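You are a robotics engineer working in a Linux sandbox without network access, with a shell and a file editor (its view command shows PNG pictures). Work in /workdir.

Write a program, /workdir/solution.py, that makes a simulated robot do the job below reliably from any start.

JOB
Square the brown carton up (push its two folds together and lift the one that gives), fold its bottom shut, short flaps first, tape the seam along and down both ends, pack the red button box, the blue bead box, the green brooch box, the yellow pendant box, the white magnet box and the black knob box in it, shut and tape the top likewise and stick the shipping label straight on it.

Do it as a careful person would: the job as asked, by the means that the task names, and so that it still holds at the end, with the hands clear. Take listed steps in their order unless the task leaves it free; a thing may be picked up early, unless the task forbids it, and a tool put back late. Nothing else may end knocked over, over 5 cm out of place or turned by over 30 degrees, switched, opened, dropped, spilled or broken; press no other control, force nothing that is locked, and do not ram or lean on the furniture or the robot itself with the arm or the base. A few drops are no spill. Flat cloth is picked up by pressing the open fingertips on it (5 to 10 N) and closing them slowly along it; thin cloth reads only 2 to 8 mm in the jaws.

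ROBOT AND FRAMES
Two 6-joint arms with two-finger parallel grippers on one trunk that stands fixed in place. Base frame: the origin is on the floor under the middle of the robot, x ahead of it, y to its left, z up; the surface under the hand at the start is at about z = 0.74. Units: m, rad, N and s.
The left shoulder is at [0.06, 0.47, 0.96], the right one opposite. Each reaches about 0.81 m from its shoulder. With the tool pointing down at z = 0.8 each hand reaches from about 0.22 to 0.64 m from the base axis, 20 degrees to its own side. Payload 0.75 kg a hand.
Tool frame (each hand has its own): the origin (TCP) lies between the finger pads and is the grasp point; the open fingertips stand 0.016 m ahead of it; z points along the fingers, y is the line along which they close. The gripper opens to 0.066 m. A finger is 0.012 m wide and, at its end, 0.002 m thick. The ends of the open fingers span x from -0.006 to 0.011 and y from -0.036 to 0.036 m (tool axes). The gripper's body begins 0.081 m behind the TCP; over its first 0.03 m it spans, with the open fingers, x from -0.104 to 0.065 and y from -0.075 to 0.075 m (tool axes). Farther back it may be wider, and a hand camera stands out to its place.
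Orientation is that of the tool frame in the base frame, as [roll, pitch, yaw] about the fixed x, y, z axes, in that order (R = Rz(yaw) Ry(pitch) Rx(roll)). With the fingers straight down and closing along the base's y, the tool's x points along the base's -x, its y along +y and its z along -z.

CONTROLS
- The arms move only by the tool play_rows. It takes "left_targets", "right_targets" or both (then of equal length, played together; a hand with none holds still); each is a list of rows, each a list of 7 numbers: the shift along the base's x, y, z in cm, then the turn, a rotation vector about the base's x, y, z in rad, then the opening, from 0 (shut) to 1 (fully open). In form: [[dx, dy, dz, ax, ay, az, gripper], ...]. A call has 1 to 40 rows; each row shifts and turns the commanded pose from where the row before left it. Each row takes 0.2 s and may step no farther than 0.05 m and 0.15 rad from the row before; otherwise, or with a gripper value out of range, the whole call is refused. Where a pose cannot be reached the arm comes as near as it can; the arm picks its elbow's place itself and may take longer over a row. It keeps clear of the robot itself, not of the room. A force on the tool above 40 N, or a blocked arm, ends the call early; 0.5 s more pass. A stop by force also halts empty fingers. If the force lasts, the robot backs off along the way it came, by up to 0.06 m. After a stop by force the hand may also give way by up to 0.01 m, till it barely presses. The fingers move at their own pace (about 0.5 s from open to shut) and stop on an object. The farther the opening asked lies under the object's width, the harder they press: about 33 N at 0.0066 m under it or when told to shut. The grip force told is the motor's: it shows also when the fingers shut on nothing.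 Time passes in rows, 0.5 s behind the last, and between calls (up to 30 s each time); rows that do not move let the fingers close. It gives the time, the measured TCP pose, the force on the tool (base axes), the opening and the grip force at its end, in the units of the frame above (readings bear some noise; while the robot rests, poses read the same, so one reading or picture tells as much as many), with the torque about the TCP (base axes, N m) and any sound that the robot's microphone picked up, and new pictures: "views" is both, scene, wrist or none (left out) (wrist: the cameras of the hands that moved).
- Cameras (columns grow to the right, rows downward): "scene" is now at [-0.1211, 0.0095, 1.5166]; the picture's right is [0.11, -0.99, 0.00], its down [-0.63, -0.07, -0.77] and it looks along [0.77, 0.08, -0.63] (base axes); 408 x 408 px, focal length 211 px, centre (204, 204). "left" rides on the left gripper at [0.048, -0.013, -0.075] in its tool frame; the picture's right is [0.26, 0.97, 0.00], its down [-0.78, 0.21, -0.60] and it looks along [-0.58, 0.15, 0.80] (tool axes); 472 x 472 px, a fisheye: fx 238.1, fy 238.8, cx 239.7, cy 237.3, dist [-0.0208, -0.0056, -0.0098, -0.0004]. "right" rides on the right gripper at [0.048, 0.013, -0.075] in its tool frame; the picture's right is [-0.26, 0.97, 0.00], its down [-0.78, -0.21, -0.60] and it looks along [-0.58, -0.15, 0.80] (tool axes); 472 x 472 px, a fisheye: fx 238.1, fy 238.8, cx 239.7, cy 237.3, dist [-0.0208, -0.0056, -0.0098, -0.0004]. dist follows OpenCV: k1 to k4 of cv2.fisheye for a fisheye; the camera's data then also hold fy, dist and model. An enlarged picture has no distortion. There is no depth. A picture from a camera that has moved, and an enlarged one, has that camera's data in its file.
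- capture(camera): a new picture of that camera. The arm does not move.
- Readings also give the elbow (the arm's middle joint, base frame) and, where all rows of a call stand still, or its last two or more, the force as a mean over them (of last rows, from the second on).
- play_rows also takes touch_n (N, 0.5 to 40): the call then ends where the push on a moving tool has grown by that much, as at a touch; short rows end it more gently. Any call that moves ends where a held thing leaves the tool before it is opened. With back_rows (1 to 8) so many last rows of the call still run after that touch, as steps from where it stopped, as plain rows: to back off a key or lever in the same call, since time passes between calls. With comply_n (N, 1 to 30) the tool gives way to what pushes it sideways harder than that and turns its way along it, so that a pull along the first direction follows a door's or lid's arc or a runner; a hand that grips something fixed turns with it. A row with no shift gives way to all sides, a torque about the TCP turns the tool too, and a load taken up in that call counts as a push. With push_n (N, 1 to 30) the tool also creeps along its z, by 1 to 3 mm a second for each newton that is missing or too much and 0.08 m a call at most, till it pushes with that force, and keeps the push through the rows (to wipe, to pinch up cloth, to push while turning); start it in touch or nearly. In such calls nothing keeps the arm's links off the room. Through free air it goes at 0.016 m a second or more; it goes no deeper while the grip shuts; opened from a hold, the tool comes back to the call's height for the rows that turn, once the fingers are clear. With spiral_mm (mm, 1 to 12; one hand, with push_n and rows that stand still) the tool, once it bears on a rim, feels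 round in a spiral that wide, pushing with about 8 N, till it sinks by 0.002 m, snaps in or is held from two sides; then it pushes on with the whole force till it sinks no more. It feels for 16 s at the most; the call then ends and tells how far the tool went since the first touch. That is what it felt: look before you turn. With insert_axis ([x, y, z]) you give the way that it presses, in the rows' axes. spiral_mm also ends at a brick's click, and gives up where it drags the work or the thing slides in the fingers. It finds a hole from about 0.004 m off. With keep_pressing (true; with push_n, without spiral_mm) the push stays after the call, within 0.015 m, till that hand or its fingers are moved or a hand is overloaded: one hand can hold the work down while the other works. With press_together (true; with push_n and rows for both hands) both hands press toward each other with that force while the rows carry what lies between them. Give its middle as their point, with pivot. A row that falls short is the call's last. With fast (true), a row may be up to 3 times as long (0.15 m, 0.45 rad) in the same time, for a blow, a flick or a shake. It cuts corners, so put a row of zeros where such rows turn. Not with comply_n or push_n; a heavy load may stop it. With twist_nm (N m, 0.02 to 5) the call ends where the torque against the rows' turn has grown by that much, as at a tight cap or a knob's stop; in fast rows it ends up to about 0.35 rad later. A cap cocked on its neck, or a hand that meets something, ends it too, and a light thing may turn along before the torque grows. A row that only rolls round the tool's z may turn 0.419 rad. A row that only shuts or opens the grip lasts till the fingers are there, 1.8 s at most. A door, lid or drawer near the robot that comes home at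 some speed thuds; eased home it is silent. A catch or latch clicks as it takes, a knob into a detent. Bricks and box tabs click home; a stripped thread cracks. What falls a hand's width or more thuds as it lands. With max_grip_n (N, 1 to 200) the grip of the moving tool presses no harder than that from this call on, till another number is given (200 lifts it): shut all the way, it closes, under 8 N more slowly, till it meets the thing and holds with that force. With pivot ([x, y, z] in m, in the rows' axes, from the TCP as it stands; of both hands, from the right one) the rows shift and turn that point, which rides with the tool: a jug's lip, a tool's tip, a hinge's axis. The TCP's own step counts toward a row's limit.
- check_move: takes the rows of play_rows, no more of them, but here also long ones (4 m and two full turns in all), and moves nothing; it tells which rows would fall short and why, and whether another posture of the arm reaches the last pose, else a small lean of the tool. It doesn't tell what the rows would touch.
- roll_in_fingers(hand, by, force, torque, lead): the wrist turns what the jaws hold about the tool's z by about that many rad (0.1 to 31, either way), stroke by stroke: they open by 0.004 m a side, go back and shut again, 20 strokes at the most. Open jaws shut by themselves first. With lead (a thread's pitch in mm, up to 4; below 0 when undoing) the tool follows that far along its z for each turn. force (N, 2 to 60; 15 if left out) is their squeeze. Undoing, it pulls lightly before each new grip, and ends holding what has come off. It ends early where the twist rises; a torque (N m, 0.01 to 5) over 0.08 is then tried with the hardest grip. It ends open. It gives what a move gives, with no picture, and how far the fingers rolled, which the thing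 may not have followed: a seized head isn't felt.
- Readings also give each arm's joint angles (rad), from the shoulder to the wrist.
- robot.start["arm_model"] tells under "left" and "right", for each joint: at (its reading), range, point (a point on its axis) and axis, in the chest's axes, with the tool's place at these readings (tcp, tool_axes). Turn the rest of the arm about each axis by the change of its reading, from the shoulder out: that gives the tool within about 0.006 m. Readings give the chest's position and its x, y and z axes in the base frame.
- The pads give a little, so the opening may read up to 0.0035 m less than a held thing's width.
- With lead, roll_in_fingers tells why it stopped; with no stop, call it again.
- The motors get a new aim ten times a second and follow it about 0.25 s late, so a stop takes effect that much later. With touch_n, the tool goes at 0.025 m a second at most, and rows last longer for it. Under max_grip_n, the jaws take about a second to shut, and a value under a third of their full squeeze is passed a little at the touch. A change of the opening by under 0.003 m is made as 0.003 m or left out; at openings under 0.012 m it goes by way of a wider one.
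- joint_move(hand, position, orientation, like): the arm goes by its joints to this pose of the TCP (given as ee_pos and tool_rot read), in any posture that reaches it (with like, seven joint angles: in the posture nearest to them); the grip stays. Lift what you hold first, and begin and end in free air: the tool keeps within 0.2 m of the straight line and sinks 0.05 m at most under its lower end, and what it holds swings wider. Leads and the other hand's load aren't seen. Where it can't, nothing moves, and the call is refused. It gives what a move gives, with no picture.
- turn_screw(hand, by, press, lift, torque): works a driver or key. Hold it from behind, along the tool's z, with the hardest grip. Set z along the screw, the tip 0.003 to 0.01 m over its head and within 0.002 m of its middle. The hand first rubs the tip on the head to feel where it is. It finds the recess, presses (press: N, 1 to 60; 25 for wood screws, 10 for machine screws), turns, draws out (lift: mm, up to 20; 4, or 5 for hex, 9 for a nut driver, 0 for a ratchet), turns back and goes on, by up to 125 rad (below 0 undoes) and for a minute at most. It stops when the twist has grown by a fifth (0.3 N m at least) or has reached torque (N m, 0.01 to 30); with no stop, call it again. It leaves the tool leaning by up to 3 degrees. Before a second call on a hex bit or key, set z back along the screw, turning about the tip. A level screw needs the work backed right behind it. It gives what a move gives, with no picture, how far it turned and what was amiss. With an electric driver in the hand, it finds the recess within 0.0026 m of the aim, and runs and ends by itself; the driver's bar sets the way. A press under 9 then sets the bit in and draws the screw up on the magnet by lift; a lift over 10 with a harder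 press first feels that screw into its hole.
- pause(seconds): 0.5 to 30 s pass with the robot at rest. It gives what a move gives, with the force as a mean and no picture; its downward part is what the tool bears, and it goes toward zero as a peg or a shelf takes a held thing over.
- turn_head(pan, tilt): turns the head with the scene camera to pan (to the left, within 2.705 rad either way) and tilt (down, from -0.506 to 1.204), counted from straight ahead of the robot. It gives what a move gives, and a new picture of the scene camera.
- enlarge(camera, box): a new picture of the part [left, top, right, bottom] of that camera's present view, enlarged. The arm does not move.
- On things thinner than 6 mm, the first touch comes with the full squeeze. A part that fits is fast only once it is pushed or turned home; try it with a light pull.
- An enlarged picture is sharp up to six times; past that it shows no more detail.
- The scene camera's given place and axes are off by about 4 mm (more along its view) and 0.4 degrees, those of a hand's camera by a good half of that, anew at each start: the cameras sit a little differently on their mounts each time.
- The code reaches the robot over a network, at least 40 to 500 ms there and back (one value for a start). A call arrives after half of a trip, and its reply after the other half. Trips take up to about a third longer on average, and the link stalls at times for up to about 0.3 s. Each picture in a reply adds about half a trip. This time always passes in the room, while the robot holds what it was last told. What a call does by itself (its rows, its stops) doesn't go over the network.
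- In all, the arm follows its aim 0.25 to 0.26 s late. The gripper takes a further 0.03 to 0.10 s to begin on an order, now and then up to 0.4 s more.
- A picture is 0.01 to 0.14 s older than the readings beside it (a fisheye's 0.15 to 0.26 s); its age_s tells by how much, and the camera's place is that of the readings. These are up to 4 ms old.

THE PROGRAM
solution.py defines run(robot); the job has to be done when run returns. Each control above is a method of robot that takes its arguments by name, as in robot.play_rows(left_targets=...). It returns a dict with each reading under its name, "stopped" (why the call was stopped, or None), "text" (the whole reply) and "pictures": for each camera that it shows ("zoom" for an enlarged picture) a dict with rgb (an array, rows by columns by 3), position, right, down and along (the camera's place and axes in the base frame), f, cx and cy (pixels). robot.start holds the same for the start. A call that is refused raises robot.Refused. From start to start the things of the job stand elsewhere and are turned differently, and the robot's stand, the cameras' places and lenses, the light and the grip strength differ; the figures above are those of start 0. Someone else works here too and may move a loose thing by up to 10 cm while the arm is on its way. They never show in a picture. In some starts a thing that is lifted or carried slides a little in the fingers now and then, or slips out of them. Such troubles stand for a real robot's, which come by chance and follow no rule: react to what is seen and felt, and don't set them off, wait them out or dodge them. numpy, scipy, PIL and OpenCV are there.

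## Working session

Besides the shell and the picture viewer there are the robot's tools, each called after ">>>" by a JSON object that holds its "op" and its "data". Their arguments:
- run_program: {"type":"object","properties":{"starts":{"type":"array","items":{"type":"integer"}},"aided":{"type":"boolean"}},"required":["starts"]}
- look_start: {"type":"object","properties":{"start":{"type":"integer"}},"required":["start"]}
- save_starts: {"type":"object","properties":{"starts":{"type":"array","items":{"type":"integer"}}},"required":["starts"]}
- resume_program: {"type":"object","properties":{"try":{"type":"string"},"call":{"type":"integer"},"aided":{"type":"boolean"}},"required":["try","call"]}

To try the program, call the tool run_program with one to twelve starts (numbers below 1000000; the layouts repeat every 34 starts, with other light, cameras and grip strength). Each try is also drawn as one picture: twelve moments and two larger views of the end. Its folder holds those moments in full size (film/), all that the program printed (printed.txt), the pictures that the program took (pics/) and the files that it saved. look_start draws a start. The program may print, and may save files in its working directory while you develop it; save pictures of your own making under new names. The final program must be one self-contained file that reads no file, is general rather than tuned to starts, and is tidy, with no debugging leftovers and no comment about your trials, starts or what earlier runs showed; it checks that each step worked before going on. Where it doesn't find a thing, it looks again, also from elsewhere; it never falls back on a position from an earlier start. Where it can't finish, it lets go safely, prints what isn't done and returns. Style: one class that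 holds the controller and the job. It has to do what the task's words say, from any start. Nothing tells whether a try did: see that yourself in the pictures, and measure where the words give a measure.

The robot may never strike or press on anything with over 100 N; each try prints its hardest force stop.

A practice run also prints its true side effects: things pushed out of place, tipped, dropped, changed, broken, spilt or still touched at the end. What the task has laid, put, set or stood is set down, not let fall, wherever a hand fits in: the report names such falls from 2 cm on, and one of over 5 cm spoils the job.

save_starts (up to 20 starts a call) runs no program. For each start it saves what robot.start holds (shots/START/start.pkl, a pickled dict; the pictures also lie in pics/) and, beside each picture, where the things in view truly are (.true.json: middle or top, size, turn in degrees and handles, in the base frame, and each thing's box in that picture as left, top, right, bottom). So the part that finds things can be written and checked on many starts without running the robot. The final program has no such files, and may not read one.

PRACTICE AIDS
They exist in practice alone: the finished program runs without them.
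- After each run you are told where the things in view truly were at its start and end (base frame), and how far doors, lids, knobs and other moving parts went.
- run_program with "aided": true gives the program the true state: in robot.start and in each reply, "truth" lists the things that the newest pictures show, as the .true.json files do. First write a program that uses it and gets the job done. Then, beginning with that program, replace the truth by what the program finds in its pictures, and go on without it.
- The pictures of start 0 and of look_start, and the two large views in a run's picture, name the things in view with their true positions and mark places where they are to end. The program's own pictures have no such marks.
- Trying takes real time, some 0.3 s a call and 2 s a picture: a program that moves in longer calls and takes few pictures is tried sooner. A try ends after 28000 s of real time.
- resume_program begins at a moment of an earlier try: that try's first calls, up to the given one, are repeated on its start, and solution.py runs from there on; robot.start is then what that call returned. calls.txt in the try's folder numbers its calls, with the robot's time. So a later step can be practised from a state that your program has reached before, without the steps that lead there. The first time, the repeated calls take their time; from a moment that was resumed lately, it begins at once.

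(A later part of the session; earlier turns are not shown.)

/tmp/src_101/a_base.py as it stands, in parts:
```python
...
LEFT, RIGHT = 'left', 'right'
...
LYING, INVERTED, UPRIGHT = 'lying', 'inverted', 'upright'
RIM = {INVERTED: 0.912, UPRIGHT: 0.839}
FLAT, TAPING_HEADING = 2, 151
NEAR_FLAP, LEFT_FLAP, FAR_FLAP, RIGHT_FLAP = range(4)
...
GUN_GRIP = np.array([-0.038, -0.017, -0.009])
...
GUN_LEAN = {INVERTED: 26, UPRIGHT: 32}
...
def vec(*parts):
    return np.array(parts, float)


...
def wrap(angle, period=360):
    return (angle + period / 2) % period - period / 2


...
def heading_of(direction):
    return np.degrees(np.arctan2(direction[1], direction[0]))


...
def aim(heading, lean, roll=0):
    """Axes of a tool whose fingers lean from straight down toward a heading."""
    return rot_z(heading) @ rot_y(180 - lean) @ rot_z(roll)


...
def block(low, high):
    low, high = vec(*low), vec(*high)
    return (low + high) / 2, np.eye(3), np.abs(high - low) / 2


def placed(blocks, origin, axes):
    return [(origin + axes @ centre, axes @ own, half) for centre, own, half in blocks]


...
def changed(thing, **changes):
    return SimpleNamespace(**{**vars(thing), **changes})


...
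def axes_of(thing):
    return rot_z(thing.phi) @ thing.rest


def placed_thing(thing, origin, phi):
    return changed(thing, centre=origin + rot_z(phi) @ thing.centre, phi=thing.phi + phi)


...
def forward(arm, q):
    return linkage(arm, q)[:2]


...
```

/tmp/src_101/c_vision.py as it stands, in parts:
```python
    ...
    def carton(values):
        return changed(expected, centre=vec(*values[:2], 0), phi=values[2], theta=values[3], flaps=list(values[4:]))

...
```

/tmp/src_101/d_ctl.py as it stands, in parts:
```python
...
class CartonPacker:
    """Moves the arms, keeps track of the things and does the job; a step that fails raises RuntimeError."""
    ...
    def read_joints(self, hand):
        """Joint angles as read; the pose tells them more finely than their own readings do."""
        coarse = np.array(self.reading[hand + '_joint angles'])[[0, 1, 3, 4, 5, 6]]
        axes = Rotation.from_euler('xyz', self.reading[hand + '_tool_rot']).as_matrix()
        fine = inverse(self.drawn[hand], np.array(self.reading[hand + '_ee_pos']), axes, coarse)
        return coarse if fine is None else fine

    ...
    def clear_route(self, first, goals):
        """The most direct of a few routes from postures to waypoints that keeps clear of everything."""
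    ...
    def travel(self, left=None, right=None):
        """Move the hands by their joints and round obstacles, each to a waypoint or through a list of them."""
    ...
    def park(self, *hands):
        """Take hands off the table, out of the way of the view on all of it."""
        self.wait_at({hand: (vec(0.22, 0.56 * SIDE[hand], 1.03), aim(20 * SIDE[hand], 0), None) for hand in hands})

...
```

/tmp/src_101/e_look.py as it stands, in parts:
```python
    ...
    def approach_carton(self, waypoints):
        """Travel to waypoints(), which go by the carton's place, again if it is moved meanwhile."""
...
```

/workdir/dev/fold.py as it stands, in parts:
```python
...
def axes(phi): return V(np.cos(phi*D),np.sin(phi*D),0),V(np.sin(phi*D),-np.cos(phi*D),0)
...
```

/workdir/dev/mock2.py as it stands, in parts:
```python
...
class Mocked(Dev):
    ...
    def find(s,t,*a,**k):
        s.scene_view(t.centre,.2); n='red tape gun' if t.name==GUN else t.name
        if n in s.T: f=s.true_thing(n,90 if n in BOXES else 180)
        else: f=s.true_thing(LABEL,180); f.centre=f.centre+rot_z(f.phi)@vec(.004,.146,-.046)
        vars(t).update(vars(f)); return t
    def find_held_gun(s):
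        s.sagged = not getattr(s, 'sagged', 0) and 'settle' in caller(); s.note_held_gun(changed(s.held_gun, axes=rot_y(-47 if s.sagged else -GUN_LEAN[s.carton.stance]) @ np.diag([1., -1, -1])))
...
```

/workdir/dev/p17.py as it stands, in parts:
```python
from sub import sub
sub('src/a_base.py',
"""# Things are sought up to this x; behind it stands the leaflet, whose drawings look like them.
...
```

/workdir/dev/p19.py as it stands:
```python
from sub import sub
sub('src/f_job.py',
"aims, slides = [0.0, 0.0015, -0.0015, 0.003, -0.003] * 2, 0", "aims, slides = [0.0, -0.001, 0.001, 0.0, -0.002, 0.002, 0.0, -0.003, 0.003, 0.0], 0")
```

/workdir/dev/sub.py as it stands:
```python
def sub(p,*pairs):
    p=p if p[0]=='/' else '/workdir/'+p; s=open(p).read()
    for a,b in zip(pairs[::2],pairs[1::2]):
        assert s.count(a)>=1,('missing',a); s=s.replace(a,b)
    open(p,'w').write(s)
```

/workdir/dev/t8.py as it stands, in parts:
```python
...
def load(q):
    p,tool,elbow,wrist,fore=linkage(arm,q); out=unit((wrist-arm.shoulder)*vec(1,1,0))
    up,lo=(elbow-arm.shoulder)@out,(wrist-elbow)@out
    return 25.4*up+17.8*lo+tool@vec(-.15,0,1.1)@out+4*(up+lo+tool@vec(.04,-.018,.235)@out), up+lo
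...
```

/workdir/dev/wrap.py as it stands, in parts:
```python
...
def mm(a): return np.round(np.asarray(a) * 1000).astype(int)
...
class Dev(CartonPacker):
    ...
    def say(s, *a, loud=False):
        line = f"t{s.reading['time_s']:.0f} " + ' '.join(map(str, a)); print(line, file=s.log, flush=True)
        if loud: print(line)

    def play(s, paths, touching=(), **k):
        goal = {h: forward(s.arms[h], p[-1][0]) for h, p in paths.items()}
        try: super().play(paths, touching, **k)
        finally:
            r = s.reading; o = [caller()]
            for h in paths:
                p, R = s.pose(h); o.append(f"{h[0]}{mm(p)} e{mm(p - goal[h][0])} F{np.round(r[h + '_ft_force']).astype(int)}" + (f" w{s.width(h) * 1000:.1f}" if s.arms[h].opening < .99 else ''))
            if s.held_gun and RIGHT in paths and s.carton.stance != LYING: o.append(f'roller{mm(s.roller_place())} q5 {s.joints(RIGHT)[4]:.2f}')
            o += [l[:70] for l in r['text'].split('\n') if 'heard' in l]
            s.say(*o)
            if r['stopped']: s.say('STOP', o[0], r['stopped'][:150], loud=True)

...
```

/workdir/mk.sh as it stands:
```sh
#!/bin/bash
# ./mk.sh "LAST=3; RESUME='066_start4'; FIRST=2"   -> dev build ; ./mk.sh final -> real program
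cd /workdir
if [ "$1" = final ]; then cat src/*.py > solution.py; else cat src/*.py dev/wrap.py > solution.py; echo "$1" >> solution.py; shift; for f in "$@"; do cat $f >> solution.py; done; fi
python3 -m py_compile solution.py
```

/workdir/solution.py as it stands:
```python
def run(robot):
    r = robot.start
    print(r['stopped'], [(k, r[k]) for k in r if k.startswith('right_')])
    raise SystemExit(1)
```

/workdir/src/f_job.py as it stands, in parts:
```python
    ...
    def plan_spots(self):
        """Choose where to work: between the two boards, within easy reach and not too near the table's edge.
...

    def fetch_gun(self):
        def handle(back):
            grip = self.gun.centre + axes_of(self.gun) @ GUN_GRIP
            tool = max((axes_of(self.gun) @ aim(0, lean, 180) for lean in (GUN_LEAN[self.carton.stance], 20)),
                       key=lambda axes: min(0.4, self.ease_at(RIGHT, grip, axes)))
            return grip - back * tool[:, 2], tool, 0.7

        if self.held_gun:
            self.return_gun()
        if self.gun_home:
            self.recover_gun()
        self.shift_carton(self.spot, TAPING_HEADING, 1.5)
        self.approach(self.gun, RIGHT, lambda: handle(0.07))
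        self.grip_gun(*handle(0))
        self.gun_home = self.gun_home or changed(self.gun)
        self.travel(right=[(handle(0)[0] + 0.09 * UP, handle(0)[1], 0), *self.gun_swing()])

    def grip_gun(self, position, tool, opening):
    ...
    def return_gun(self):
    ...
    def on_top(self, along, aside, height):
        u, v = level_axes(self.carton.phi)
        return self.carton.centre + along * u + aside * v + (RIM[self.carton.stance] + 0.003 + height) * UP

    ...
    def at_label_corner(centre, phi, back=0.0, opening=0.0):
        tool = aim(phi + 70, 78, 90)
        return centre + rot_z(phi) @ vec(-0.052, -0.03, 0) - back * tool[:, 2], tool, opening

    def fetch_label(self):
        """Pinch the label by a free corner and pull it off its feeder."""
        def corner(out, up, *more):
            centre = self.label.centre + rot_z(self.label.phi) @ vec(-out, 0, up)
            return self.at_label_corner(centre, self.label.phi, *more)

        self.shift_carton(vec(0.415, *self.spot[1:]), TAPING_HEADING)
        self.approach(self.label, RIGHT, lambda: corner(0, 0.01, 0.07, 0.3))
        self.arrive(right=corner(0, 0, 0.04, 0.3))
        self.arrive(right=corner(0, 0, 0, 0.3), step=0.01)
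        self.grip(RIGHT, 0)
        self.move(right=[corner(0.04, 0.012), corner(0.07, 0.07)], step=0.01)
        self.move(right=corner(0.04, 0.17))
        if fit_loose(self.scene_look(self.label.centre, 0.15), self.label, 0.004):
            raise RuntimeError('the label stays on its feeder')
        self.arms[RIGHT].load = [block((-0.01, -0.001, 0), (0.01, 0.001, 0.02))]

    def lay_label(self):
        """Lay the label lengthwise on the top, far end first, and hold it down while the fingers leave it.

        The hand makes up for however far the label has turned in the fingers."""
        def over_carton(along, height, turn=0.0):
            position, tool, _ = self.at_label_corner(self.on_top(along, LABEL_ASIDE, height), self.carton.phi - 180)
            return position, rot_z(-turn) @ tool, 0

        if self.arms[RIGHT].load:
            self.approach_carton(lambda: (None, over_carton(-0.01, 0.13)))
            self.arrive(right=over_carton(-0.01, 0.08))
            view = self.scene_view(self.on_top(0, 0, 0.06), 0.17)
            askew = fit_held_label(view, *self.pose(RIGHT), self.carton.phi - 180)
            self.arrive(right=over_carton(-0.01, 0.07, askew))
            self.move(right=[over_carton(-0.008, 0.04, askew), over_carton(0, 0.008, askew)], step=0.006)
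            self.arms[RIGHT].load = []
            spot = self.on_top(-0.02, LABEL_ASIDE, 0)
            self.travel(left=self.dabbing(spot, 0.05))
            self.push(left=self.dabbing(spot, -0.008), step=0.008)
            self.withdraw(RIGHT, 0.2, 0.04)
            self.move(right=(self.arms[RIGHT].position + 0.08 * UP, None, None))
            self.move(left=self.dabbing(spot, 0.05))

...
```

View /workdir/v.png

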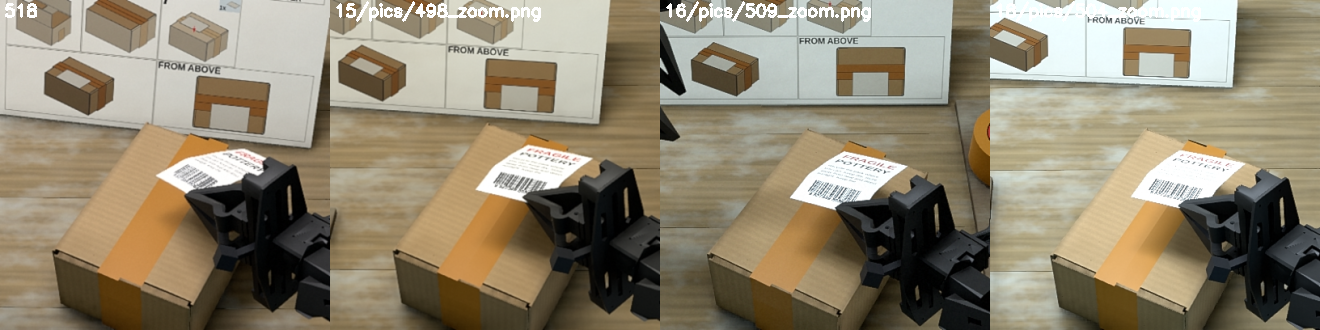

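```bash
cd /workdir && ./mk.sh final && grep -A14 "== 21" runs/095_start183/log.txt | cut -c1-170; cat > /tmp/q2.py <<'E'
import sys,pickle,glob; sys.path.insert(0,'/workdir')
from solution import *
np.set_printoptions(precision=2,suppress=True,linewidth=160)
for run in sys.argv[1:]:
    s=CartonPacker.__new__(CartonPacker); s.room=ROOM; vars(s).update(pickle.load(open(f'/workdir/runs/{run}/state22.pkl','rb')))
    p,T,_=s.at_label_corner(s.on_top(-.01,LABEL_ASIDE,.13),s.carton.phi-180)
    r=s.clear_route({RIGHT:s.arms[RIGHT].q},{RIGHT:(p,T,0)})
    g,G,_=s.at_label_corner(vec(0,0,0),0)
    far=(np.array([[.057,.038,0],[.057,-.038,0]])-g)@G
    print(run,len(r),s.label.centre,s.gun.centre)
    for st in r[::4]:
        q=st[RIGHT]; p,T=forward(s.arms[RIGHT],q); print(q,p,T[:,2],*(p+far@T.T))
E
python3 /tmp/q2.py 095_start183; ls runs/*/state22.pkl | tail -12 | tr '\n' ' '
```

```text
t849 == 21 fetch_label real 1158
t852 shift_carton:1432/approach_carton l[296 143 861] e[0 1 0] F[ 6 -5 -2] r[ 482 -159  862] e[-1 -2  0] F[-7 -4  1]
t852   LOOK shift_carton:1432/approach_carton upr [390  -8] phi151 th91 f[90 90 90 90] q0.21 off [0 0] err[-2  2] 0 -0 upr tf[90 90 90 90] tilt[1 1 1]
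t854 shift_carton:1433/arrive l[334 112 821] e[0 0 0] F[-4  4  3] r[ 445 -128  820] e[ 0  0 -2] F[2 0 2]
t857 shift_carton:1434/push_both l[366  86 819] e[-1  4 -2] F[-12  13   4] r[ 473 -107  822] e[ 11 -14   0] F[ -7 -15   3]
t858 shift_carton:1435/move_both l[321 142 861] e[ 1 -2  0] F[ 5 -5 -4] r[ 510 -154  863] e[1 0 1] F[-8 -4  0]
t860 step_aside:994/wait_at l[ 381  290 1022] e[1 0 2] F[ 0  0 -4] r[ 380 -249 1020] e[0 1 0] F[6 3 2]
t860   LOOK shift_carton:1439/find_carton upr [418  -9] phi152 th91 f[90 90 90 90] q0.23 off [ 3 -4] err[-1  2] -0 -0 upr tf[90 90 90 90] tilt[1 1 1]
t866 fetch_label:1889/approach r[ 315 -565  852] e[-1 -1  1] F[-2  3  4] w19.3
t866   LOOK shipping label [ 397 -475  827] -4 q0.47 off [0 0 0] err [0 0 0]
t867 fetch_label:1890/arrive r[ 328 -538  835] e[ 0  0 -1] F[ 2 -2  2] w19.3
t868 fetch_label:1891/arrive r[ 343 -502  827] e[0 0 0] F[ 2 -2  3] w19.3
t870 fetch_label:1892/grip r[ 344 -501  831] e[0 1 4] F[-5  2 12] w0.4
t873 fetch_label:1893/move r[ 274 -497  898] e[0 0 1] F[ 3 -3 -6] w0.1
t874 fetch_label:1894/move r[ 304 -500  997] e[0 0 0] F[-1  0 -5] w0.1
095_start183 47 [ 0.4  -0.48  0.83] [ 0.41 -0.33  0.78]
[-0.87  0.    2.39  0.98  1.71 -0.95] [ 0.3  -0.49  0.98] [ 0.31  0.91 -0.27] [ 0.4  -0.42  0.98] [ 0.4  -0.49  0.98]
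[-0.69  0.02  2.37  0.68  1.63 -1.04] [ 0.26 -0.47  0.94] [-0.07  0.87 -0.49] [ 0.33 -0.37  0.91] [ 0.36 -0.44  0.93]
[-0.52  0.05  2.35  0.37  1.54 -1.13] [ 0.22 -0.48  0.9 ] [-0.39  0.64 -0.66] [ 0.25 -0.37  0.85] [ 0.31 -0.41  0.88]
[-0.35  0.07  2.33  0.07  1.45 -1.22] [ 0.21 -0.51  0.88] [-0.59  0.28 -0.76] [ 0.19 -0.41  0.8 ] [ 0.26 -0.42  0.84]
[-0.18  0.09  2.31 -0.24  1.36 -1.31] [ 0.23 -0.55  0.87] [-0.59 -0.13 -0.8 ] [ 0.17 -0.48  0.78] [ 0.23 -0.45  0.82]
[-0.    0.11  2.29 -0.55  1.27 -1.39] [ 0.28 -0.57  0.88] [-0.4  -0.5  -0.77] [ 0.2  -0.55  0.77] [ 0.24 -0.5   0.81]
[ 0.17  0.13  2.27 -0.85  1.18 -1.48] [ 0.35 -0.56  0.89] [-0.07 -0.72 -0.69] [ 0.28 -0.6   0.79] [ 0.28 -0.53  0.81]
[ 0.34  0.15  2.25 -1.16  1.1  -1.57] [ 0.42 -0.52  0.91] [ 0.32 -0.75 -0.58] [ 0.38 -0.6   0.81] [ 0.34 -0.53  0.83]
[ 0.52  0.17  2.22 -1.47  1.01 -1.66] [ 0.47 -0.43  0.93] [ 0.67 -0.59 -0.45] [ 0.48 -0.53  0.85] [ 0.41 -0.49  0.86]
[ 0.69  0.2   2.2  -1.77  0.92 -1.75] [ 0.49 -0.32  0.95] [ 0.9  -0.27 -0.34] [ 0.55 -0.42  0.89] [ 0.47 -0.41  0.89]
[ 0.86  0.22  2.18 -2.08  0.83 -1.84] [ 0.47 -0.2   0.97] [ 0.96  0.13 -0.25] [ 0.57 -0.27  0.93] [ 0.5  -0.3   0.93]
[ 1.03  0.24  2.16 -2.38  0.74 -1.93] [ 0.4  -0.09  0.97] [ 0.84  0.5  -0.21] [ 0.53 -0.11  0.96] [ 0.48 -0.16  0.96]
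runs/095_start183/state22.pkl runs/095_start184/state22.pkl runs/095_start185/state22.pkl runs/095_start186/state22.pkl runs/095_start187/state22.pkl runs/095_start188/state22.pkl runs/095_start204/state22.pkl runs/095_start205/state22.pkl runs/100_start20/state22.pkl runs/100_start24/state22.pkl runs/100_start54/state22.pkl runs/100_start56/state22.pkl 
```

```bash
cd /workdir && cat > /tmp/q2.py <<'E'
import sys,pickle,glob; sys.path.insert(0,'/workdir')
from solution import *
np.set_printoptions(precision=2,suppress=True,linewidth=160)
for run in sys.argv[1:]:
    s=CartonPacker.__new__(CartonPacker); s.room=ROOM; vars(s).update(pickle.load(open(f'/workdir/runs/{run}/state22.pkl','rb')))
    s.carton.phi=135
    p,T,_=s.at_label_corner(s.on_top(-.01,LABEL_ASIDE,.13),s.carton.phi-180)
    g,G,_=s.at_label_corner(vec(0,0,0),0)
    s.arms[RIGHT].load=placed([block(-LABEL_HALF-.03*UP,LABEL_HALF)],-g@G,G.T)
    r=s.clear_route({RIGHT:s.arms[RIGHT].q},{RIGHT:(vec(.42,-.33,1.12),aim(20,40,90),0)})
    r+=s.clear_route(r[-1],{RIGHT:(p,T,0)})
    far=(np.array([[.057,.038,0],[.057,-.038,0]])-g)@G
    print(run,len(r),s.label.centre,s.gun.centre)
    for st in r[::5]+r[-1:]:
        q=st[RIGHT]; p,T=forward(s.arms[RIGHT],q); print(q,p,T[:,1],*(p+far@T.T))
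E
python3 /tmp/q2.py 095_start183 100_start20 100_start56
```

```text
095_start183 67 [ 0.4  -0.48  0.83] [ 0.41 -0.33  0.78]
[-0.85 -0.02  2.37  1.01  1.69 -0.8 ] [ 0.3  -0.49  0.99] [0.19 0.24 0.95] [ 0.41 -0.42  0.97] [ 0.41 -0.5   0.98]
[-0.52 -0.11  2.24  0.73  1.49 -0.16] [ 0.32 -0.46  0.97] [0.55 0.54 0.63] [ 0.4  -0.41  0.89] [ 0.41 -0.48  0.91]
[-0.19 -0.19  2.11  0.46  1.28  0.48] [ 0.35 -0.44  0.98] [0.72 0.61 0.33] [ 0.43 -0.44  0.88] [ 0.43 -0.5   0.93]
[ 0.13 -0.28  1.98  0.18  1.08  1.12] [ 0.4  -0.39  1.04] [0.8  0.46 0.39] [ 0.49 -0.43  0.96] [ 0.47 -0.48  1.01]
[ 0.41 -0.33  1.88 -0.08  0.91  1.54] [ 0.42 -0.33  1.11] [0.68 0.38 0.63] [ 0.53 -0.37  1.06] [ 0.49 -0.42  1.11]
[ 0.51 -0.25  1.88 -0.28  0.91  1.12] [ 0.43 -0.32  1.09] [0.36 0.86 0.37] [ 0.55 -0.33  1.05] [ 0.53 -0.36  1.12]
[ 0.6  -0.18  1.89 -0.48  0.91  0.7 ] [ 0.44 -0.3   1.07] [-0.08  0.99 -0.08] [ 0.56 -0.27  1.04] [ 0.54 -0.29  1.11]
[ 0.7  -0.1   1.9  -0.68  0.91  0.27] [ 0.44 -0.28  1.05] [-0.47  0.72 -0.52] [ 0.55 -0.22  1.  ] [ 0.52 -0.21  1.07]
[ 0.79 -0.02  1.91 -0.89  0.91 -0.15] [ 0.45 -0.26  1.04] [-0.65  0.13 -0.75] [ 0.52 -0.19  0.96] [ 0.48 -0.15  1.01]
[ 0.89  0.05  1.91 -1.09  0.91 -0.57] [ 0.45 -0.22  1.03] [-0.54 -0.51 -0.67] [ 0.5  -0.17  0.92] [ 0.45 -0.14  0.95]
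[ 0.98  0.13  1.92 -1.29  0.91 -1.  ] [ 0.44 -0.18  1.02] [-0.21 -0.94 -0.29] [ 0.49 -0.18  0.9 ] [ 0.42 -0.15  0.91]
[ 1.08  0.2   1.93 -1.49  0.91 -1.42] [ 0.43 -0.13  1.01] [ 0.16 -0.96  0.25] [ 0.49 -0.17  0.9 ] [ 0.42 -0.17  0.9 ]
[ 1.17  0.28  1.93 -1.7   0.91 -1.84] [ 0.4  -0.08  0.99] [ 0.35 -0.59  0.73] [ 0.5  -0.13  0.93] [ 0.43 -0.16  0.92]
[ 1.27  0.36  1.94 -1.9   0.91 -2.26] [ 0.36 -0.03  0.98] [ 0.25 -0.02  0.97] [ 0.48 -0.07  0.97] [ 0.42 -0.12  0.96]
[ 1.29  0.37  1.94 -1.94  0.91 -2.35] [ 0.35 -0.02  0.97] [0.19 0.09 0.98] [ 0.47 -0.05  0.97] [ 0.42 -0.1   0.97]
100_start20 65 [ 0.57 -0.52  0.83] [ 0.57 -0.37  0.78]
[-0.59  0.39  1.75  1.19  1.62 -0.52] [ 0.47 -0.52  1.  ] [0.18 0.24 0.95] [ 0.58 -0.45  0.98] [ 0.58 -0.53  0.99]
[-0.3   0.18  1.78  0.83  1.41  0.1 ] [ 0.45 -0.44  1.  ] [0.56 0.51 0.65] [ 0.54 -0.39  0.92] [ 0.55 -0.46  0.94]
[-0.02 -0.03  1.82  0.48  1.2   0.73] [ 0.44 -0.39  1.02] [0.74 0.54 0.41] [ 0.52 -0.4   0.93] [ 0.52 -0.45  0.98]
[ 0.26 -0.24  1.85  0.12  0.99  1.35] [ 0.43 -0.35  1.08] [0.77 0.36 0.53] [ 0.52 -0.39  1.01] [ 0.49 -0.43  1.06]
[ 0.43 -0.28  1.87 -0.14  0.91  1.35] [ 0.43 -0.32  1.1 ] [0.58 0.6  0.55] [ 0.54 -0.36  1.06] [ 0.5  -0.4   1.11]
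[ 0.53 -0.21  1.88 -0.35  0.91  0.93] [ 0.43 -0.31  1.08] [0.2  0.96 0.2 ] [ 0.56 -0.31  1.05] [ 0.53 -0.33  1.12]
[ 0.62 -0.13  1.88 -0.56  0.9   0.51] [ 0.44 -0.3   1.06] [-0.25  0.93 -0.27] [ 0.56 -0.25  1.02] [ 0.53 -0.25  1.09]
[ 0.72 -0.06  1.89 -0.76  0.9   0.09] [ 0.45 -0.27  1.04] [-0.57  0.51 -0.64] [ 0.54 -0.21  0.98] [ 0.51 -0.18  1.05]
[ 0.81  0.02  1.9  -0.97  0.9  -0.33] [ 0.45 -0.24  1.03] [-0.64 -0.14 -0.75] [ 0.51 -0.18  0.94] [ 0.47 -0.14  0.99]
[ 0.91  0.09  1.91 -1.17  0.9  -0.75] [ 0.45 -0.21  1.02] [-0.43 -0.72 -0.54] [ 0.49 -0.18  0.91] [ 0.43 -0.14  0.93]
[ 1.    0.17  1.92 -1.38  0.9  -1.17] [ 0.44 -0.16  1.01] [-0.06 -1.   -0.08] [ 0.49 -0.18  0.9 ] [ 0.42 -0.16  0.9 ]
[ 1.1   0.24  1.92 -1.58  0.9  -1.59] [ 0.42 -0.11  1.  ] [ 0.27 -0.85  0.46] [ 0.5  -0.16  0.91] [ 0.42 -0.17  0.91]
[ 1.19  0.32  1.93 -1.79  0.9  -2.01] [ 0.38 -0.06  0.99] [ 0.35 -0.37  0.86] [ 0.49 -0.11  0.94] [ 0.43 -0.15  0.94]
[ 1.27  0.38  1.94 -1.95  0.9  -2.34] [ 0.35 -0.02  0.97] [0.19 0.09 0.98] [ 0.47 -0.05  0.97] [ 0.42 -0.1   0.97]
100_start56 63 [ 0.55 -0.37  0.83] [ 0.55 -0.23  0.78]
[-0.29  0.2   2.05  1.33  1.39 -0.58] [ 0.45 -0.39  1.  ] [0.16 0.26 0.95] [ 0.55 -0.32  0.98] [ 0.56 -0.39  0.98]
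[-0.07  0.03  1.99  0.88  1.23  0.15] [ 0.41 -0.35  0.99] [0.51 0.56 0.66] [ 0.5  -0.3   0.91] [ 0.51 -0.37  0.94]
[ 0.15 -0.15  1.93  0.43  1.07  0.88] [ 0.41 -0.34  1.03] [0.71 0.54 0.45] [ 0.5  -0.35  0.94] [ 0.49 -0.4   0.99]
[ 0.38 -0.33  1.87 -0.02  0.9   1.61] [ 0.42 -0.33  1.12] [0.72 0.26 0.64] [ 0.52 -0.38  1.06] [ 0.48 -0.42  1.1 ]
[ 0.47 -0.25  1.88 -0.23  0.9   1.19] [ 0.43 -0.32  1.09] [0.44 0.78 0.43] [ 0.55 -0.34  1.05] [ 0.52 -0.38  1.11]
[ 0.57 -0.18  1.89 -0.43  0.9   0.77] [ 0.43 -0.31  1.07] [0.01 1.   0.01] [ 0.56 -0.29  1.04] [ 0.54 -0.3   1.11]
[ 0.67 -0.1   1.89 -0.64  0.91  0.35] [ 0.44 -0.29  1.05] [-0.41  0.8  -0.44] [ 0.55 -0.23  1.  ] [ 0.52 -0.22  1.08]
[ 0.77 -0.03  1.9  -0.84  0.91 -0.07] [ 0.44 -0.26  1.04] [-0.64  0.26 -0.72] [ 0.52 -0.19  0.96] [ 0.49 -0.16  1.02]
[ 0.86  0.05  1.91 -1.04  0.91 -0.49] [ 0.44 -0.23  1.02] [-0.59 -0.4  -0.7 ] [ 0.5  -0.18  0.92] [ 0.45 -0.14  0.96]
[ 0.96  0.12  1.92 -1.25  0.91 -0.91] [ 0.44 -0.19  1.02] [-0.29 -0.88 -0.37] [ 0.48 -0.18  0.9 ] [ 0.42 -0.15  0.92]
[ 1.06  0.19  1.93 -1.45  0.91 -1.33] [ 0.42 -0.14  1.01] [ 0.09 -0.99  0.14] [ 0.48 -0.17  0.9 ] [ 0.41 -0.16  0.9 ]
[ 1.15  0.27  1.94 -1.66  0.91 -1.75] [ 0.4  -0.09  0.99] [ 0.34 -0.68  0.65] [ 0.49 -0.14  0.92] [ 0.42 -0.16  0.92]
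[ 1.25  0.34  1.95 -1.86  0.91 -2.17] [ 0.36 -0.04  0.98] [ 0.29 -0.14  0.95] [ 0.48 -0.08  0.96] [ 0.42 -0.13  0.95]
[ 1.29  0.37  1.95 -1.94  0.91 -2.34] [ 0.34 -0.02  0.97] [0.19 0.09 0.98] [ 0.47 -0.05  0.97] [ 0.41 -0.1   0.97]
```

```bash
cd /workdir && sed -i 's/vec(.42,-.33,1.12),aim(20,40,90)/vec(.42,-.4,1.12),aim(10,40,-80)/' /tmp/q2.py && python3 /tmp/q2.py 095_start183 100_start56
```

```text
095_start183 47 [ 0.4  -0.48  0.83] [ 0.41 -0.33  0.78]
[-0.85 -0.02  2.38  1.01  1.7  -0.95] [ 0.3  -0.49  0.99] [0.05 0.29 0.96] [ 0.41 -0.42  0.99] [ 0.41 -0.5   0.99]
[-0.57 -0.13  2.26  0.73  1.49 -1.05] [ 0.31 -0.47  0.97] [-0.27  0.66  0.7 ] [ 0.39 -0.38  0.94] [ 0.41 -0.44  0.98]
[-0.29 -0.23  2.14  0.46  1.29 -1.16] [ 0.34 -0.47  0.98] [-0.67  0.7   0.25] [ 0.4  -0.36  0.93] [ 0.42 -0.39  0.99]
[-0.01 -0.33  2.02  0.19  1.09 -1.26] [ 0.39 -0.44  1.04] [-0.88  0.39 -0.27] [ 0.43 -0.35  0.97] [ 0.43 -0.34  1.04]
[ 0.25 -0.38  1.93 -0.1   0.92 -1.39] [ 0.42 -0.4   1.11] [-0.78 -0.07 -0.62] [ 0.46 -0.31  1.02] [ 0.43 -0.29  1.08]
[ 0.45 -0.24  1.93 -0.45  0.92 -1.57] [ 0.44 -0.37  1.07] [-0.66 -0.61 -0.44] [ 0.45 -0.33  0.95] [ 0.41 -0.29  1.  ]
[ 0.65 -0.09  1.94 -0.81  0.92 -1.76] [ 0.46 -0.32  1.04] [-0.32 -0.95 -0.06] [ 0.47 -0.33  0.92] [ 0.41 -0.3   0.95]
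[ 0.85  0.05  1.94 -1.16  0.92 -1.94] [ 0.46 -0.24  1.03] [ 0.08 -0.91  0.4 ] [ 0.5  -0.31  0.92] [ 0.43 -0.29  0.93]
[ 1.05  0.2   1.94 -1.51  0.91 -2.13] [ 0.43 -0.14  1.01] [ 0.33 -0.53  0.78] [ 0.52 -0.22  0.95] [ 0.45 -0.24  0.95]
[ 1.25  0.34  1.94 -1.87  0.91 -2.31] [ 0.37 -0.04  0.98] [ 0.25 -0.01  0.97] [ 0.49 -0.08  0.97] [ 0.43 -0.13  0.97]
[ 1.29  0.37  1.94 -1.94  0.91 -2.35] [ 0.35 -0.02  0.97] [0.19 0.09 0.98] [ 0.47 -0.05  0.97] [ 0.42 -0.1   0.97]
100_start56 46 [ 0.55 -0.37  0.83] [ 0.55 -0.23  0.78]
[-0.31  0.2   2.05  1.34  1.4  -0.75] [ 0.45 -0.39  1.  ] [0.   0.29 0.96] [ 0.55 -0.32  1.  ] [ 0.56 -0.39  1.  ]
[-0.17  0.04  2.02  0.96  1.26 -0.92] [ 0.42 -0.37  0.99] [-0.41  0.62  0.67] [ 0.49 -0.27  0.98] [ 0.51 -0.33  1.02]
[-0.03 -0.13  1.98  0.59  1.13 -1.09] [ 0.41 -0.38  1.01] [-0.77  0.61  0.16] [ 0.46 -0.27  0.97] [ 0.47 -0.3   1.04]
[ 0.11 -0.29  1.94  0.21  0.99 -1.26] [ 0.42 -0.39  1.07] [-0.87  0.31 -0.38] [ 0.46 -0.29  1.  ] [ 0.44 -0.29  1.08]
[ 0.28 -0.33  1.92 -0.16  0.91 -1.44] [ 0.43 -0.39  1.1 ] [-0.77 -0.19 -0.6 ] [ 0.46 -0.31  1.  ] [ 0.42 -0.29  1.06]
[ 0.48 -0.19  1.93 -0.52  0.91 -1.62] [ 0.44 -0.36  1.06] [-0.61 -0.7  -0.37] [ 0.45 -0.33  0.94] [ 0.4  -0.29  0.98]
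[ 0.68 -0.05  1.94 -0.87  0.91 -1.8 ] [ 0.46 -0.3   1.04] [-0.24 -0.97  0.04] [ 0.47 -0.33  0.91] [ 0.41 -0.3   0.94]
[ 0.89  0.09  1.94 -1.23  0.91 -1.98] [ 0.45 -0.22  1.02] [ 0.15 -0.86  0.49] [ 0.5  -0.29  0.92] [ 0.42 -0.28  0.93]
[ 1.09  0.23  1.95 -1.59  0.91 -2.16] [ 0.42 -0.12  1.  ] [ 0.34 -0.43  0.84] [ 0.51 -0.19  0.95] [ 0.44 -0.22  0.95]
[ 1.29  0.37  1.95 -1.94  0.91 -2.34] [ 0.34 -0.02  0.97] [0.19 0.09 0.98] [ 0.47 -0.05  0.97] [ 0.41 -0.1   0.97]
[ 1.29  0.37  1.95 -1.94  0.91 -2.34] [ 0.34 -0.02  0.97] [0.19 0.09 0.98] [ 0.47 -0.05  0.97] [ 0.41 -0.1   0.97]
```

```bash
cd /workdir/dev && cat > p20.py <<'E'
from sub import sub
sub('src/a_base.py', "FLAT, TAPING_HEADING = 2, 151", "FLAT, TAPING_HEADING, LABELLING_HEADING = 2, 151, 140")
sub('src/f_job.py',
'''    def fetch_gun(self):
        def handle(back):
            grip = self.gun.centre + axes_of(self.gun) @ GUN_GRIP
            tool = max((axes_of(self.gun) @ aim(0, lean, 180) for lean in (GUN_LEAN[self.carton.stance], 20)),
''', '''    def gun_as_gripped(self):
        """The jaws turn a gun that lies in line with the forearm, where the wrist would be at its end stop."""
        grip = self.gun.centre + axes_of(self.gun) @ GUN_GRIP
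        turn = np.clip(wrap(heading_of(grip - self.arms[RIGHT].shoulder) - 15 - self.gun.phi), -20, 0)
        return placed_thing(changed(self.gun, centre=self.gun.centre - grip), grip, turn)

    def fetch_gun(self):
        def handle(back):
            gun = self.gun_as_gripped()
            grip = gun.centre + axes_of(gun) @ GUN_GRIP
            tool = max((axes_of(gun) @ aim(0, lean, 180) for lean in (GUN_LEAN[self.carton.stance], 20)),
''',
'''        self.grip_gun(*handle(0))
''', '''        self.gun = self.gun_as_gripped()
        self.grip_gun(*handle(0))
''',
"self.shift_carton(vec(0.415, *self.spot[1:]), TAPING_HEADING)", "self.shift_carton(vec(0.415, *self.spot[1:]), LABELLING_HEADING)",
'''        if self.arms[RIGHT].load:
            self.approach_carton(''', '''        if self.arms[RIGHT].load:
            # The forearm rolls over on the way, which swings the label down.
            self.travel(right=(vec(0.42, -0.4, 1.12), aim(10, 40, -80), 0))
            self.approach_carton(''')
sub('dev/wrap.py', "s.say('STOP', o[0], r['stopped'][:150], loud=True)", "s.say('STOP', o[0], r['stopped'][:90], *[s.read_joints(h).round(2) for h in paths], loud=True)")
E
python3 p20.py; cat > x5.py <<'E'
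class Gun(Own):
    def shift_carton(s, *a): pass
    def steps(s):
        def cycle(stance, more):
            def go():
                s.plan_spots(); GUN_LEAN[LYING] = GUN_LEAN[stance]
                s.fetch_gun(); s.say('GRIPPED', round(s.gun_home.phi), loud=True); s.find_held_gun(); s.say(s.held_gun.axes.round(2).tolist())
                s.return_gun()
                s.park(RIGHT); s.find(s.gun, RIGHT); s.say('BACK', mm(s.gun.centre), round(s.gun.phi), loud=True)
            return go
        return [('find', [s.calibrate, s.survey]), ('gun', [cycle(INVERTED, 0), cycle(UPRIGHT, 0), cycle(UPRIGHT, 0)])]
E
cd .. && ./mk.sh "LIMIT=7200" && timeout 550 python3 dev/mock2.py 13 18 20 2>&1 | tail -20; ./mk.sh "LIMIT=7200; CLASS='Gun'" dev/x5.py
```

```text
return_gun:1611/withdraw q5 right 18:0.184 20:0.193 (2)
return_gun:1612/move q5 right 18:0.215 20:0.238 (2)
pick_box:1784/approach -reach left 18:-0.598 20:-0.595 (2)
stow_box:1862/approach_carton -reach left 20:-0.605 18:-0.585 (2)
stow_box:1863/arrive -reach left 20:-0.593 18:-0.585 (2)
stow_box:1865/push -reach left 20:-0.592 18:-0.583 (2)
fetch_gun:1512/approach q5 right 18:0.225 (1)
slide_flat:1197/move -reach left 20:-0.585 (1)
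shift_carton:1450/approach_carton q5 left 20:0.163 (1)
shift_carton:1451/arrive q5 left 20:0.157 (1)
shift_carton:1452/push_both q5 left 20:0.164 (1)
hold_top:1645/travel -reach left 20:-0.593 (1)
hold_top:1646/arrive -reach left 20:-0.587 (1)
hold_top:1647/push -reach left 20:-0.585 (1)
shift_carton:1452/push_both -reach left 20:-0.586 (1)
shift_carton:1453/move_both -reach left 20:-0.594 (1)
let_go_of_box:1802/grip -reach left 20:-0.589 (1)
stow_box:1872/move -reach left 20:-0.593 (1)
pick_box:1793/move -reach left 20:-0.582 (1)
dab_label:1972/push -reach left 20:-0.582 (1)
```

>>> {"op": "run_program", "data": {"starts": [222,228], "aided": true}}

```text
start 222: the program ran to its end; ended at 270 s after 108 calls; force stops 0; side effects: none; picture: runs/103_start222/film.png
truly, at the start (base frame, m): brown carton middle [0.39, -0.022, 0.742], turned -69.0 degrees; red button box middle [0.359, 0.305, 0.769], turned -88.0 degrees; brown carton inside top [0.351, -0.037, 0.818], turned -69.0 degrees; blue bead box middle [0.357, 0.211, 0.769], turned -95.0 degrees; green brooch box middle [0.449, 0.304, 0.769], turned -90.0 degrees; yellow pendant box middle [0.447, 0.21, 0.769], turned -88.0 degrees; white magnet box middle [0.538, 0.302, 0.769], turned -95.0 degrees; black knob box middle [0.537, 0.208, 0.769], turned -90.0 degrees; shipping label middle [0.449, -0.525, 0.827], turned -85.0 degrees; brown carton left bottom flap middle [0.302, -0.023, 0.748], turned to 0.0 degrees (shut 90.0, open 0.0); brown carton left wall middle [0.38, 0.006, 0.748], turned to 2.0 degrees (shut 90.0, open 0.0); brown carton front bottom flap middle [0.31, -0.053, 0.742], turned to 0.0 degrees (shut 90.0, open 0.0); brown carton back bottom flap middle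 [0.363, -0.193, 0.751], turned to 0.0 degrees (shut 90.0, open 0.0); brown carton back wall middle [0.443, -0.162, 0.751], turned to 178.0 degrees (shut 90.0, open 0.0); brown carton left top flap middle [0.457, 0.035, 0.748], turned to 0.0 degrees (shut 90.0, open 0.0); brown carton front top flap middle [0.471, 0.008, 0.742], turned to 0.0 degrees (shut 90.0, open 0.0)
truly, at the end (base frame, m): red button box middle [0.359, 0.305, 0.769], turned -88.0 degrees; brown carton inside top [0.351, -0.037, 0.818], turned -69.0 degrees; blue bead box middle [0.357, 0.211, 0.769], turned -95.0 degrees; green brooch box middle [0.449, 0.304, 0.769], turned -90.0 degrees; yellow pendant box middle [0.447, 0.21, 0.769], turned -88.0 degrees; white magnet box middle [0.538, 0.302, 0.769], turned -95.0 degrees; black knob box middle [0.537, 0.208, 0.769], turned -90.0 degrees; shipping label middle [0.449, -0.525, 0.827], turned -85.0 degrees; label feeder middle [0.475, -0.522, 0.789], turned -85.0 degrees; tape board middle [0.447, -0.452, 0.746], turned -85.0 degrees; red tape gun middle [0.448, -0.383, 0.781], turned -3.0 degrees
truly, parts that move: brown carton left bottom flap turns from 90 (shut) to 0 (open) degrees: 0 at the start, 0 to 0 on the way, 0 at the end; brown carton left wall turns from 90 (shut) to 0 (open) degrees: 2 at the start, 2 to 2 on the way, 2 at the end; brown carton front bottom flap turns from 90 (shut) to 0 (open) degrees: 0 at the start, 0 to 0 on the way, 0 at the end; brown carton back bottom flap turns from 90 (shut) to 0 (open) degrees: 0 at the start, 0 to 0 on the way, 0 at the end; brown carton back wall turns from 90 (shut) to 0 (open) degrees: 178 at the start, 178 to 178 on the way, 178 at the end; brown carton left top flap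 turns from 90 (shut) to 0 (open) degrees: 0 at the start, 0 to 0 on the way, 0 at the end; brown carton front top flap turns from 90 (shut) to 0 (open) degrees: 0 at the start, 0 to 0 on the way, 0 at the end; brown carton back top flap turns from 90 (shut) to 0 (open) degrees: 0 at the start, 0 to 0 on the way, 0 at the end
t136 GRIPPED -2
t164 BACK [ 437 -382  781] -2
t189 GRIPPED -3
t217 BACK [ 440 -382  781] -3
t242 GRIPPED -3
t270 BACK [ 444 -382  781] -3
t270 END lyi [417 -92] phi111 th2 f[0 0 0 0] tilt[1 1 0] age27 real 328

start 228: the program ran to its end; ended at 242 s after 106 calls; force stops 0; side effects: none; picture: runs/103_start228/film.png
truly, at the start (base frame, m): brown carton middle [0.409, -0.007, 0.742], turned -82.0 degrees; red button box middle [0.344, 0.283, 0.769], turned -88.0 degrees; brown carton inside top [0.368, -0.013, 0.818], turned -82.0 degrees; blue bead box middle [0.343, 0.189, 0.769], turned -95.0 degrees; green brooch box middle [0.434, 0.281, 0.769], turned -90.0 degrees; yellow pendant box middle [0.433, 0.187, 0.769], turned -88.0 degrees; white magnet box middle [0.524, 0.279, 0.769], turned -95.0 degrees; black knob box middle [0.523, 0.185, 0.769], turned -90.0 degrees; shipping label middle [0.446, -0.517, 0.827], turned -91.0 degrees; brown carton left bottom flap middle [0.323, 0.011, 0.748], turned to 0.0 degrees (shut 90.0, open 0.0); brown carton front bottom flap middle [0.324, -0.02, 0.742], turned to 0.0 degrees (shut 90.0, open 0.0); brown carton left wall middle [0.405, 0.022, 0.748], turned to 2.0 degrees (shut 90.0, open 0.0); brown carton back bottom flap middle [0.345, -0.168, 0.751], turned to 0.0 degrees (shut 90.0, open 0.0); brown carton back wall middle [0.431, -0.156, 0.751], turned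 to 178.0 degrees (shut 90.0, open 0.0); brown carton left top flap middle [0.486, 0.034, 0.748], turned to 0.0 degrees (shut 90.0, open 0.0); brown carton front top flap middle [0.495, 0.005, 0.742], turned to 0.0 degrees (shut 90.0, open 0.0)
truly, at the end (base frame, m): brown carton middle [0.409, -0.007, 0.742], turned -82.0 degrees; red button box middle [0.344, 0.283, 0.769], turned -88.0 degrees; brown carton inside top [0.368, -0.013, 0.818], turned -82.0 degrees; blue bead box middle [0.343, 0.189, 0.769], turned -95.0 degrees; green brooch box middle [0.434, 0.281, 0.769], turned -90.0 degrees; yellow pendant box middle [0.433, 0.187, 0.769], turned -88.0 degrees; white magnet box middle [0.524, 0.279, 0.769], turned -95.0 degrees; black knob box middle [0.523, 0.185, 0.769], turned -90.0 degrees; shipping label middle [0.446, -0.517, 0.827], turned -91.0 degrees; label feeder middle [0.472, -0.517, 0.789], turned -91.0 degrees; tape board middle [0.453, -0.445, 0.746], turned -91.0 degrees; red tape gun middle [0.465, -0.377, 0.781], turned -3.0 degrees
truly, parts that move: brown carton left bottom flap turns from 90 (shut) to 0 (open) degrees: 0 at the start, 0 to 0 on the way, 0 at the end; brown carton front bottom flap turns from 90 (shut) to 0 (open) degrees: 0 at the start, 0 to 0 on the way, 0 at the end; brown carton left wall turns from 90 (shut) to 0 (open) degrees: 2 at the start, 2 to 2 on the way, 2 at the end; brown carton back bottom flap turns from 90 (shut) to 0 (open) degrees: 0 at the start, 0 to 0 on the way, 0 at the end; brown carton back wall turns from 90 (shut) to 0 (open) degrees: 178 at the start, 178 to 178 on the way, 178 at the end; brown carton left top flap turns from 90 (shut) to 0 (open) degrees: 0 at the start, 0 to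 0 on the way, 0 at the end; brown carton front top flap turns from 90 (shut) to 0 (open) degrees: 0 at the start, 0 to 0 on the way, 0 at the end; brown carton back top flap turns from 90 (shut) to 0 (open) degrees: 0 at the start, 0 to 0 on the way, 0 at the end
t124 GRIPPED -1
t148 BACK [ 455 -373  781] -1
t171 GRIPPED -2
t196 BACK [ 461 -378  781] -1
t218 GRIPPED -3
t241 BACK [ 464 -379  781] -3
t241 END lyi [418 -82] phi98 th4 f[0 0 0 0] tilt-1 age99 real 293
```

```bash
cd /workdir && grep -h "HELD" -A1 runs/103_start222/log.txt | cut -c1-120; ./mk.sh "LIMIT=7200"
```

```text
t138   HELD 32.9 [ 37 -17  16] beta 35.3
t138 [[0.82, -0.0, 0.58], [0.0, -1.0, -0.0], [0.58, 0.0, -0.82]]
--
t191   HELD 32.7 [ 37 -17  15] beta 31.8
t191 [[0.85, -0.0, 0.53], [0.0, -1.0, -0.0], [0.53, 0.0, -0.85]]
--
t243   HELD 33.4 [ 36 -17  14] beta 34.1
t243 [[0.83, -0.0, 0.56], [0.0, -1.0, -0.0], [0.56, 0.0, -0.83]]
```

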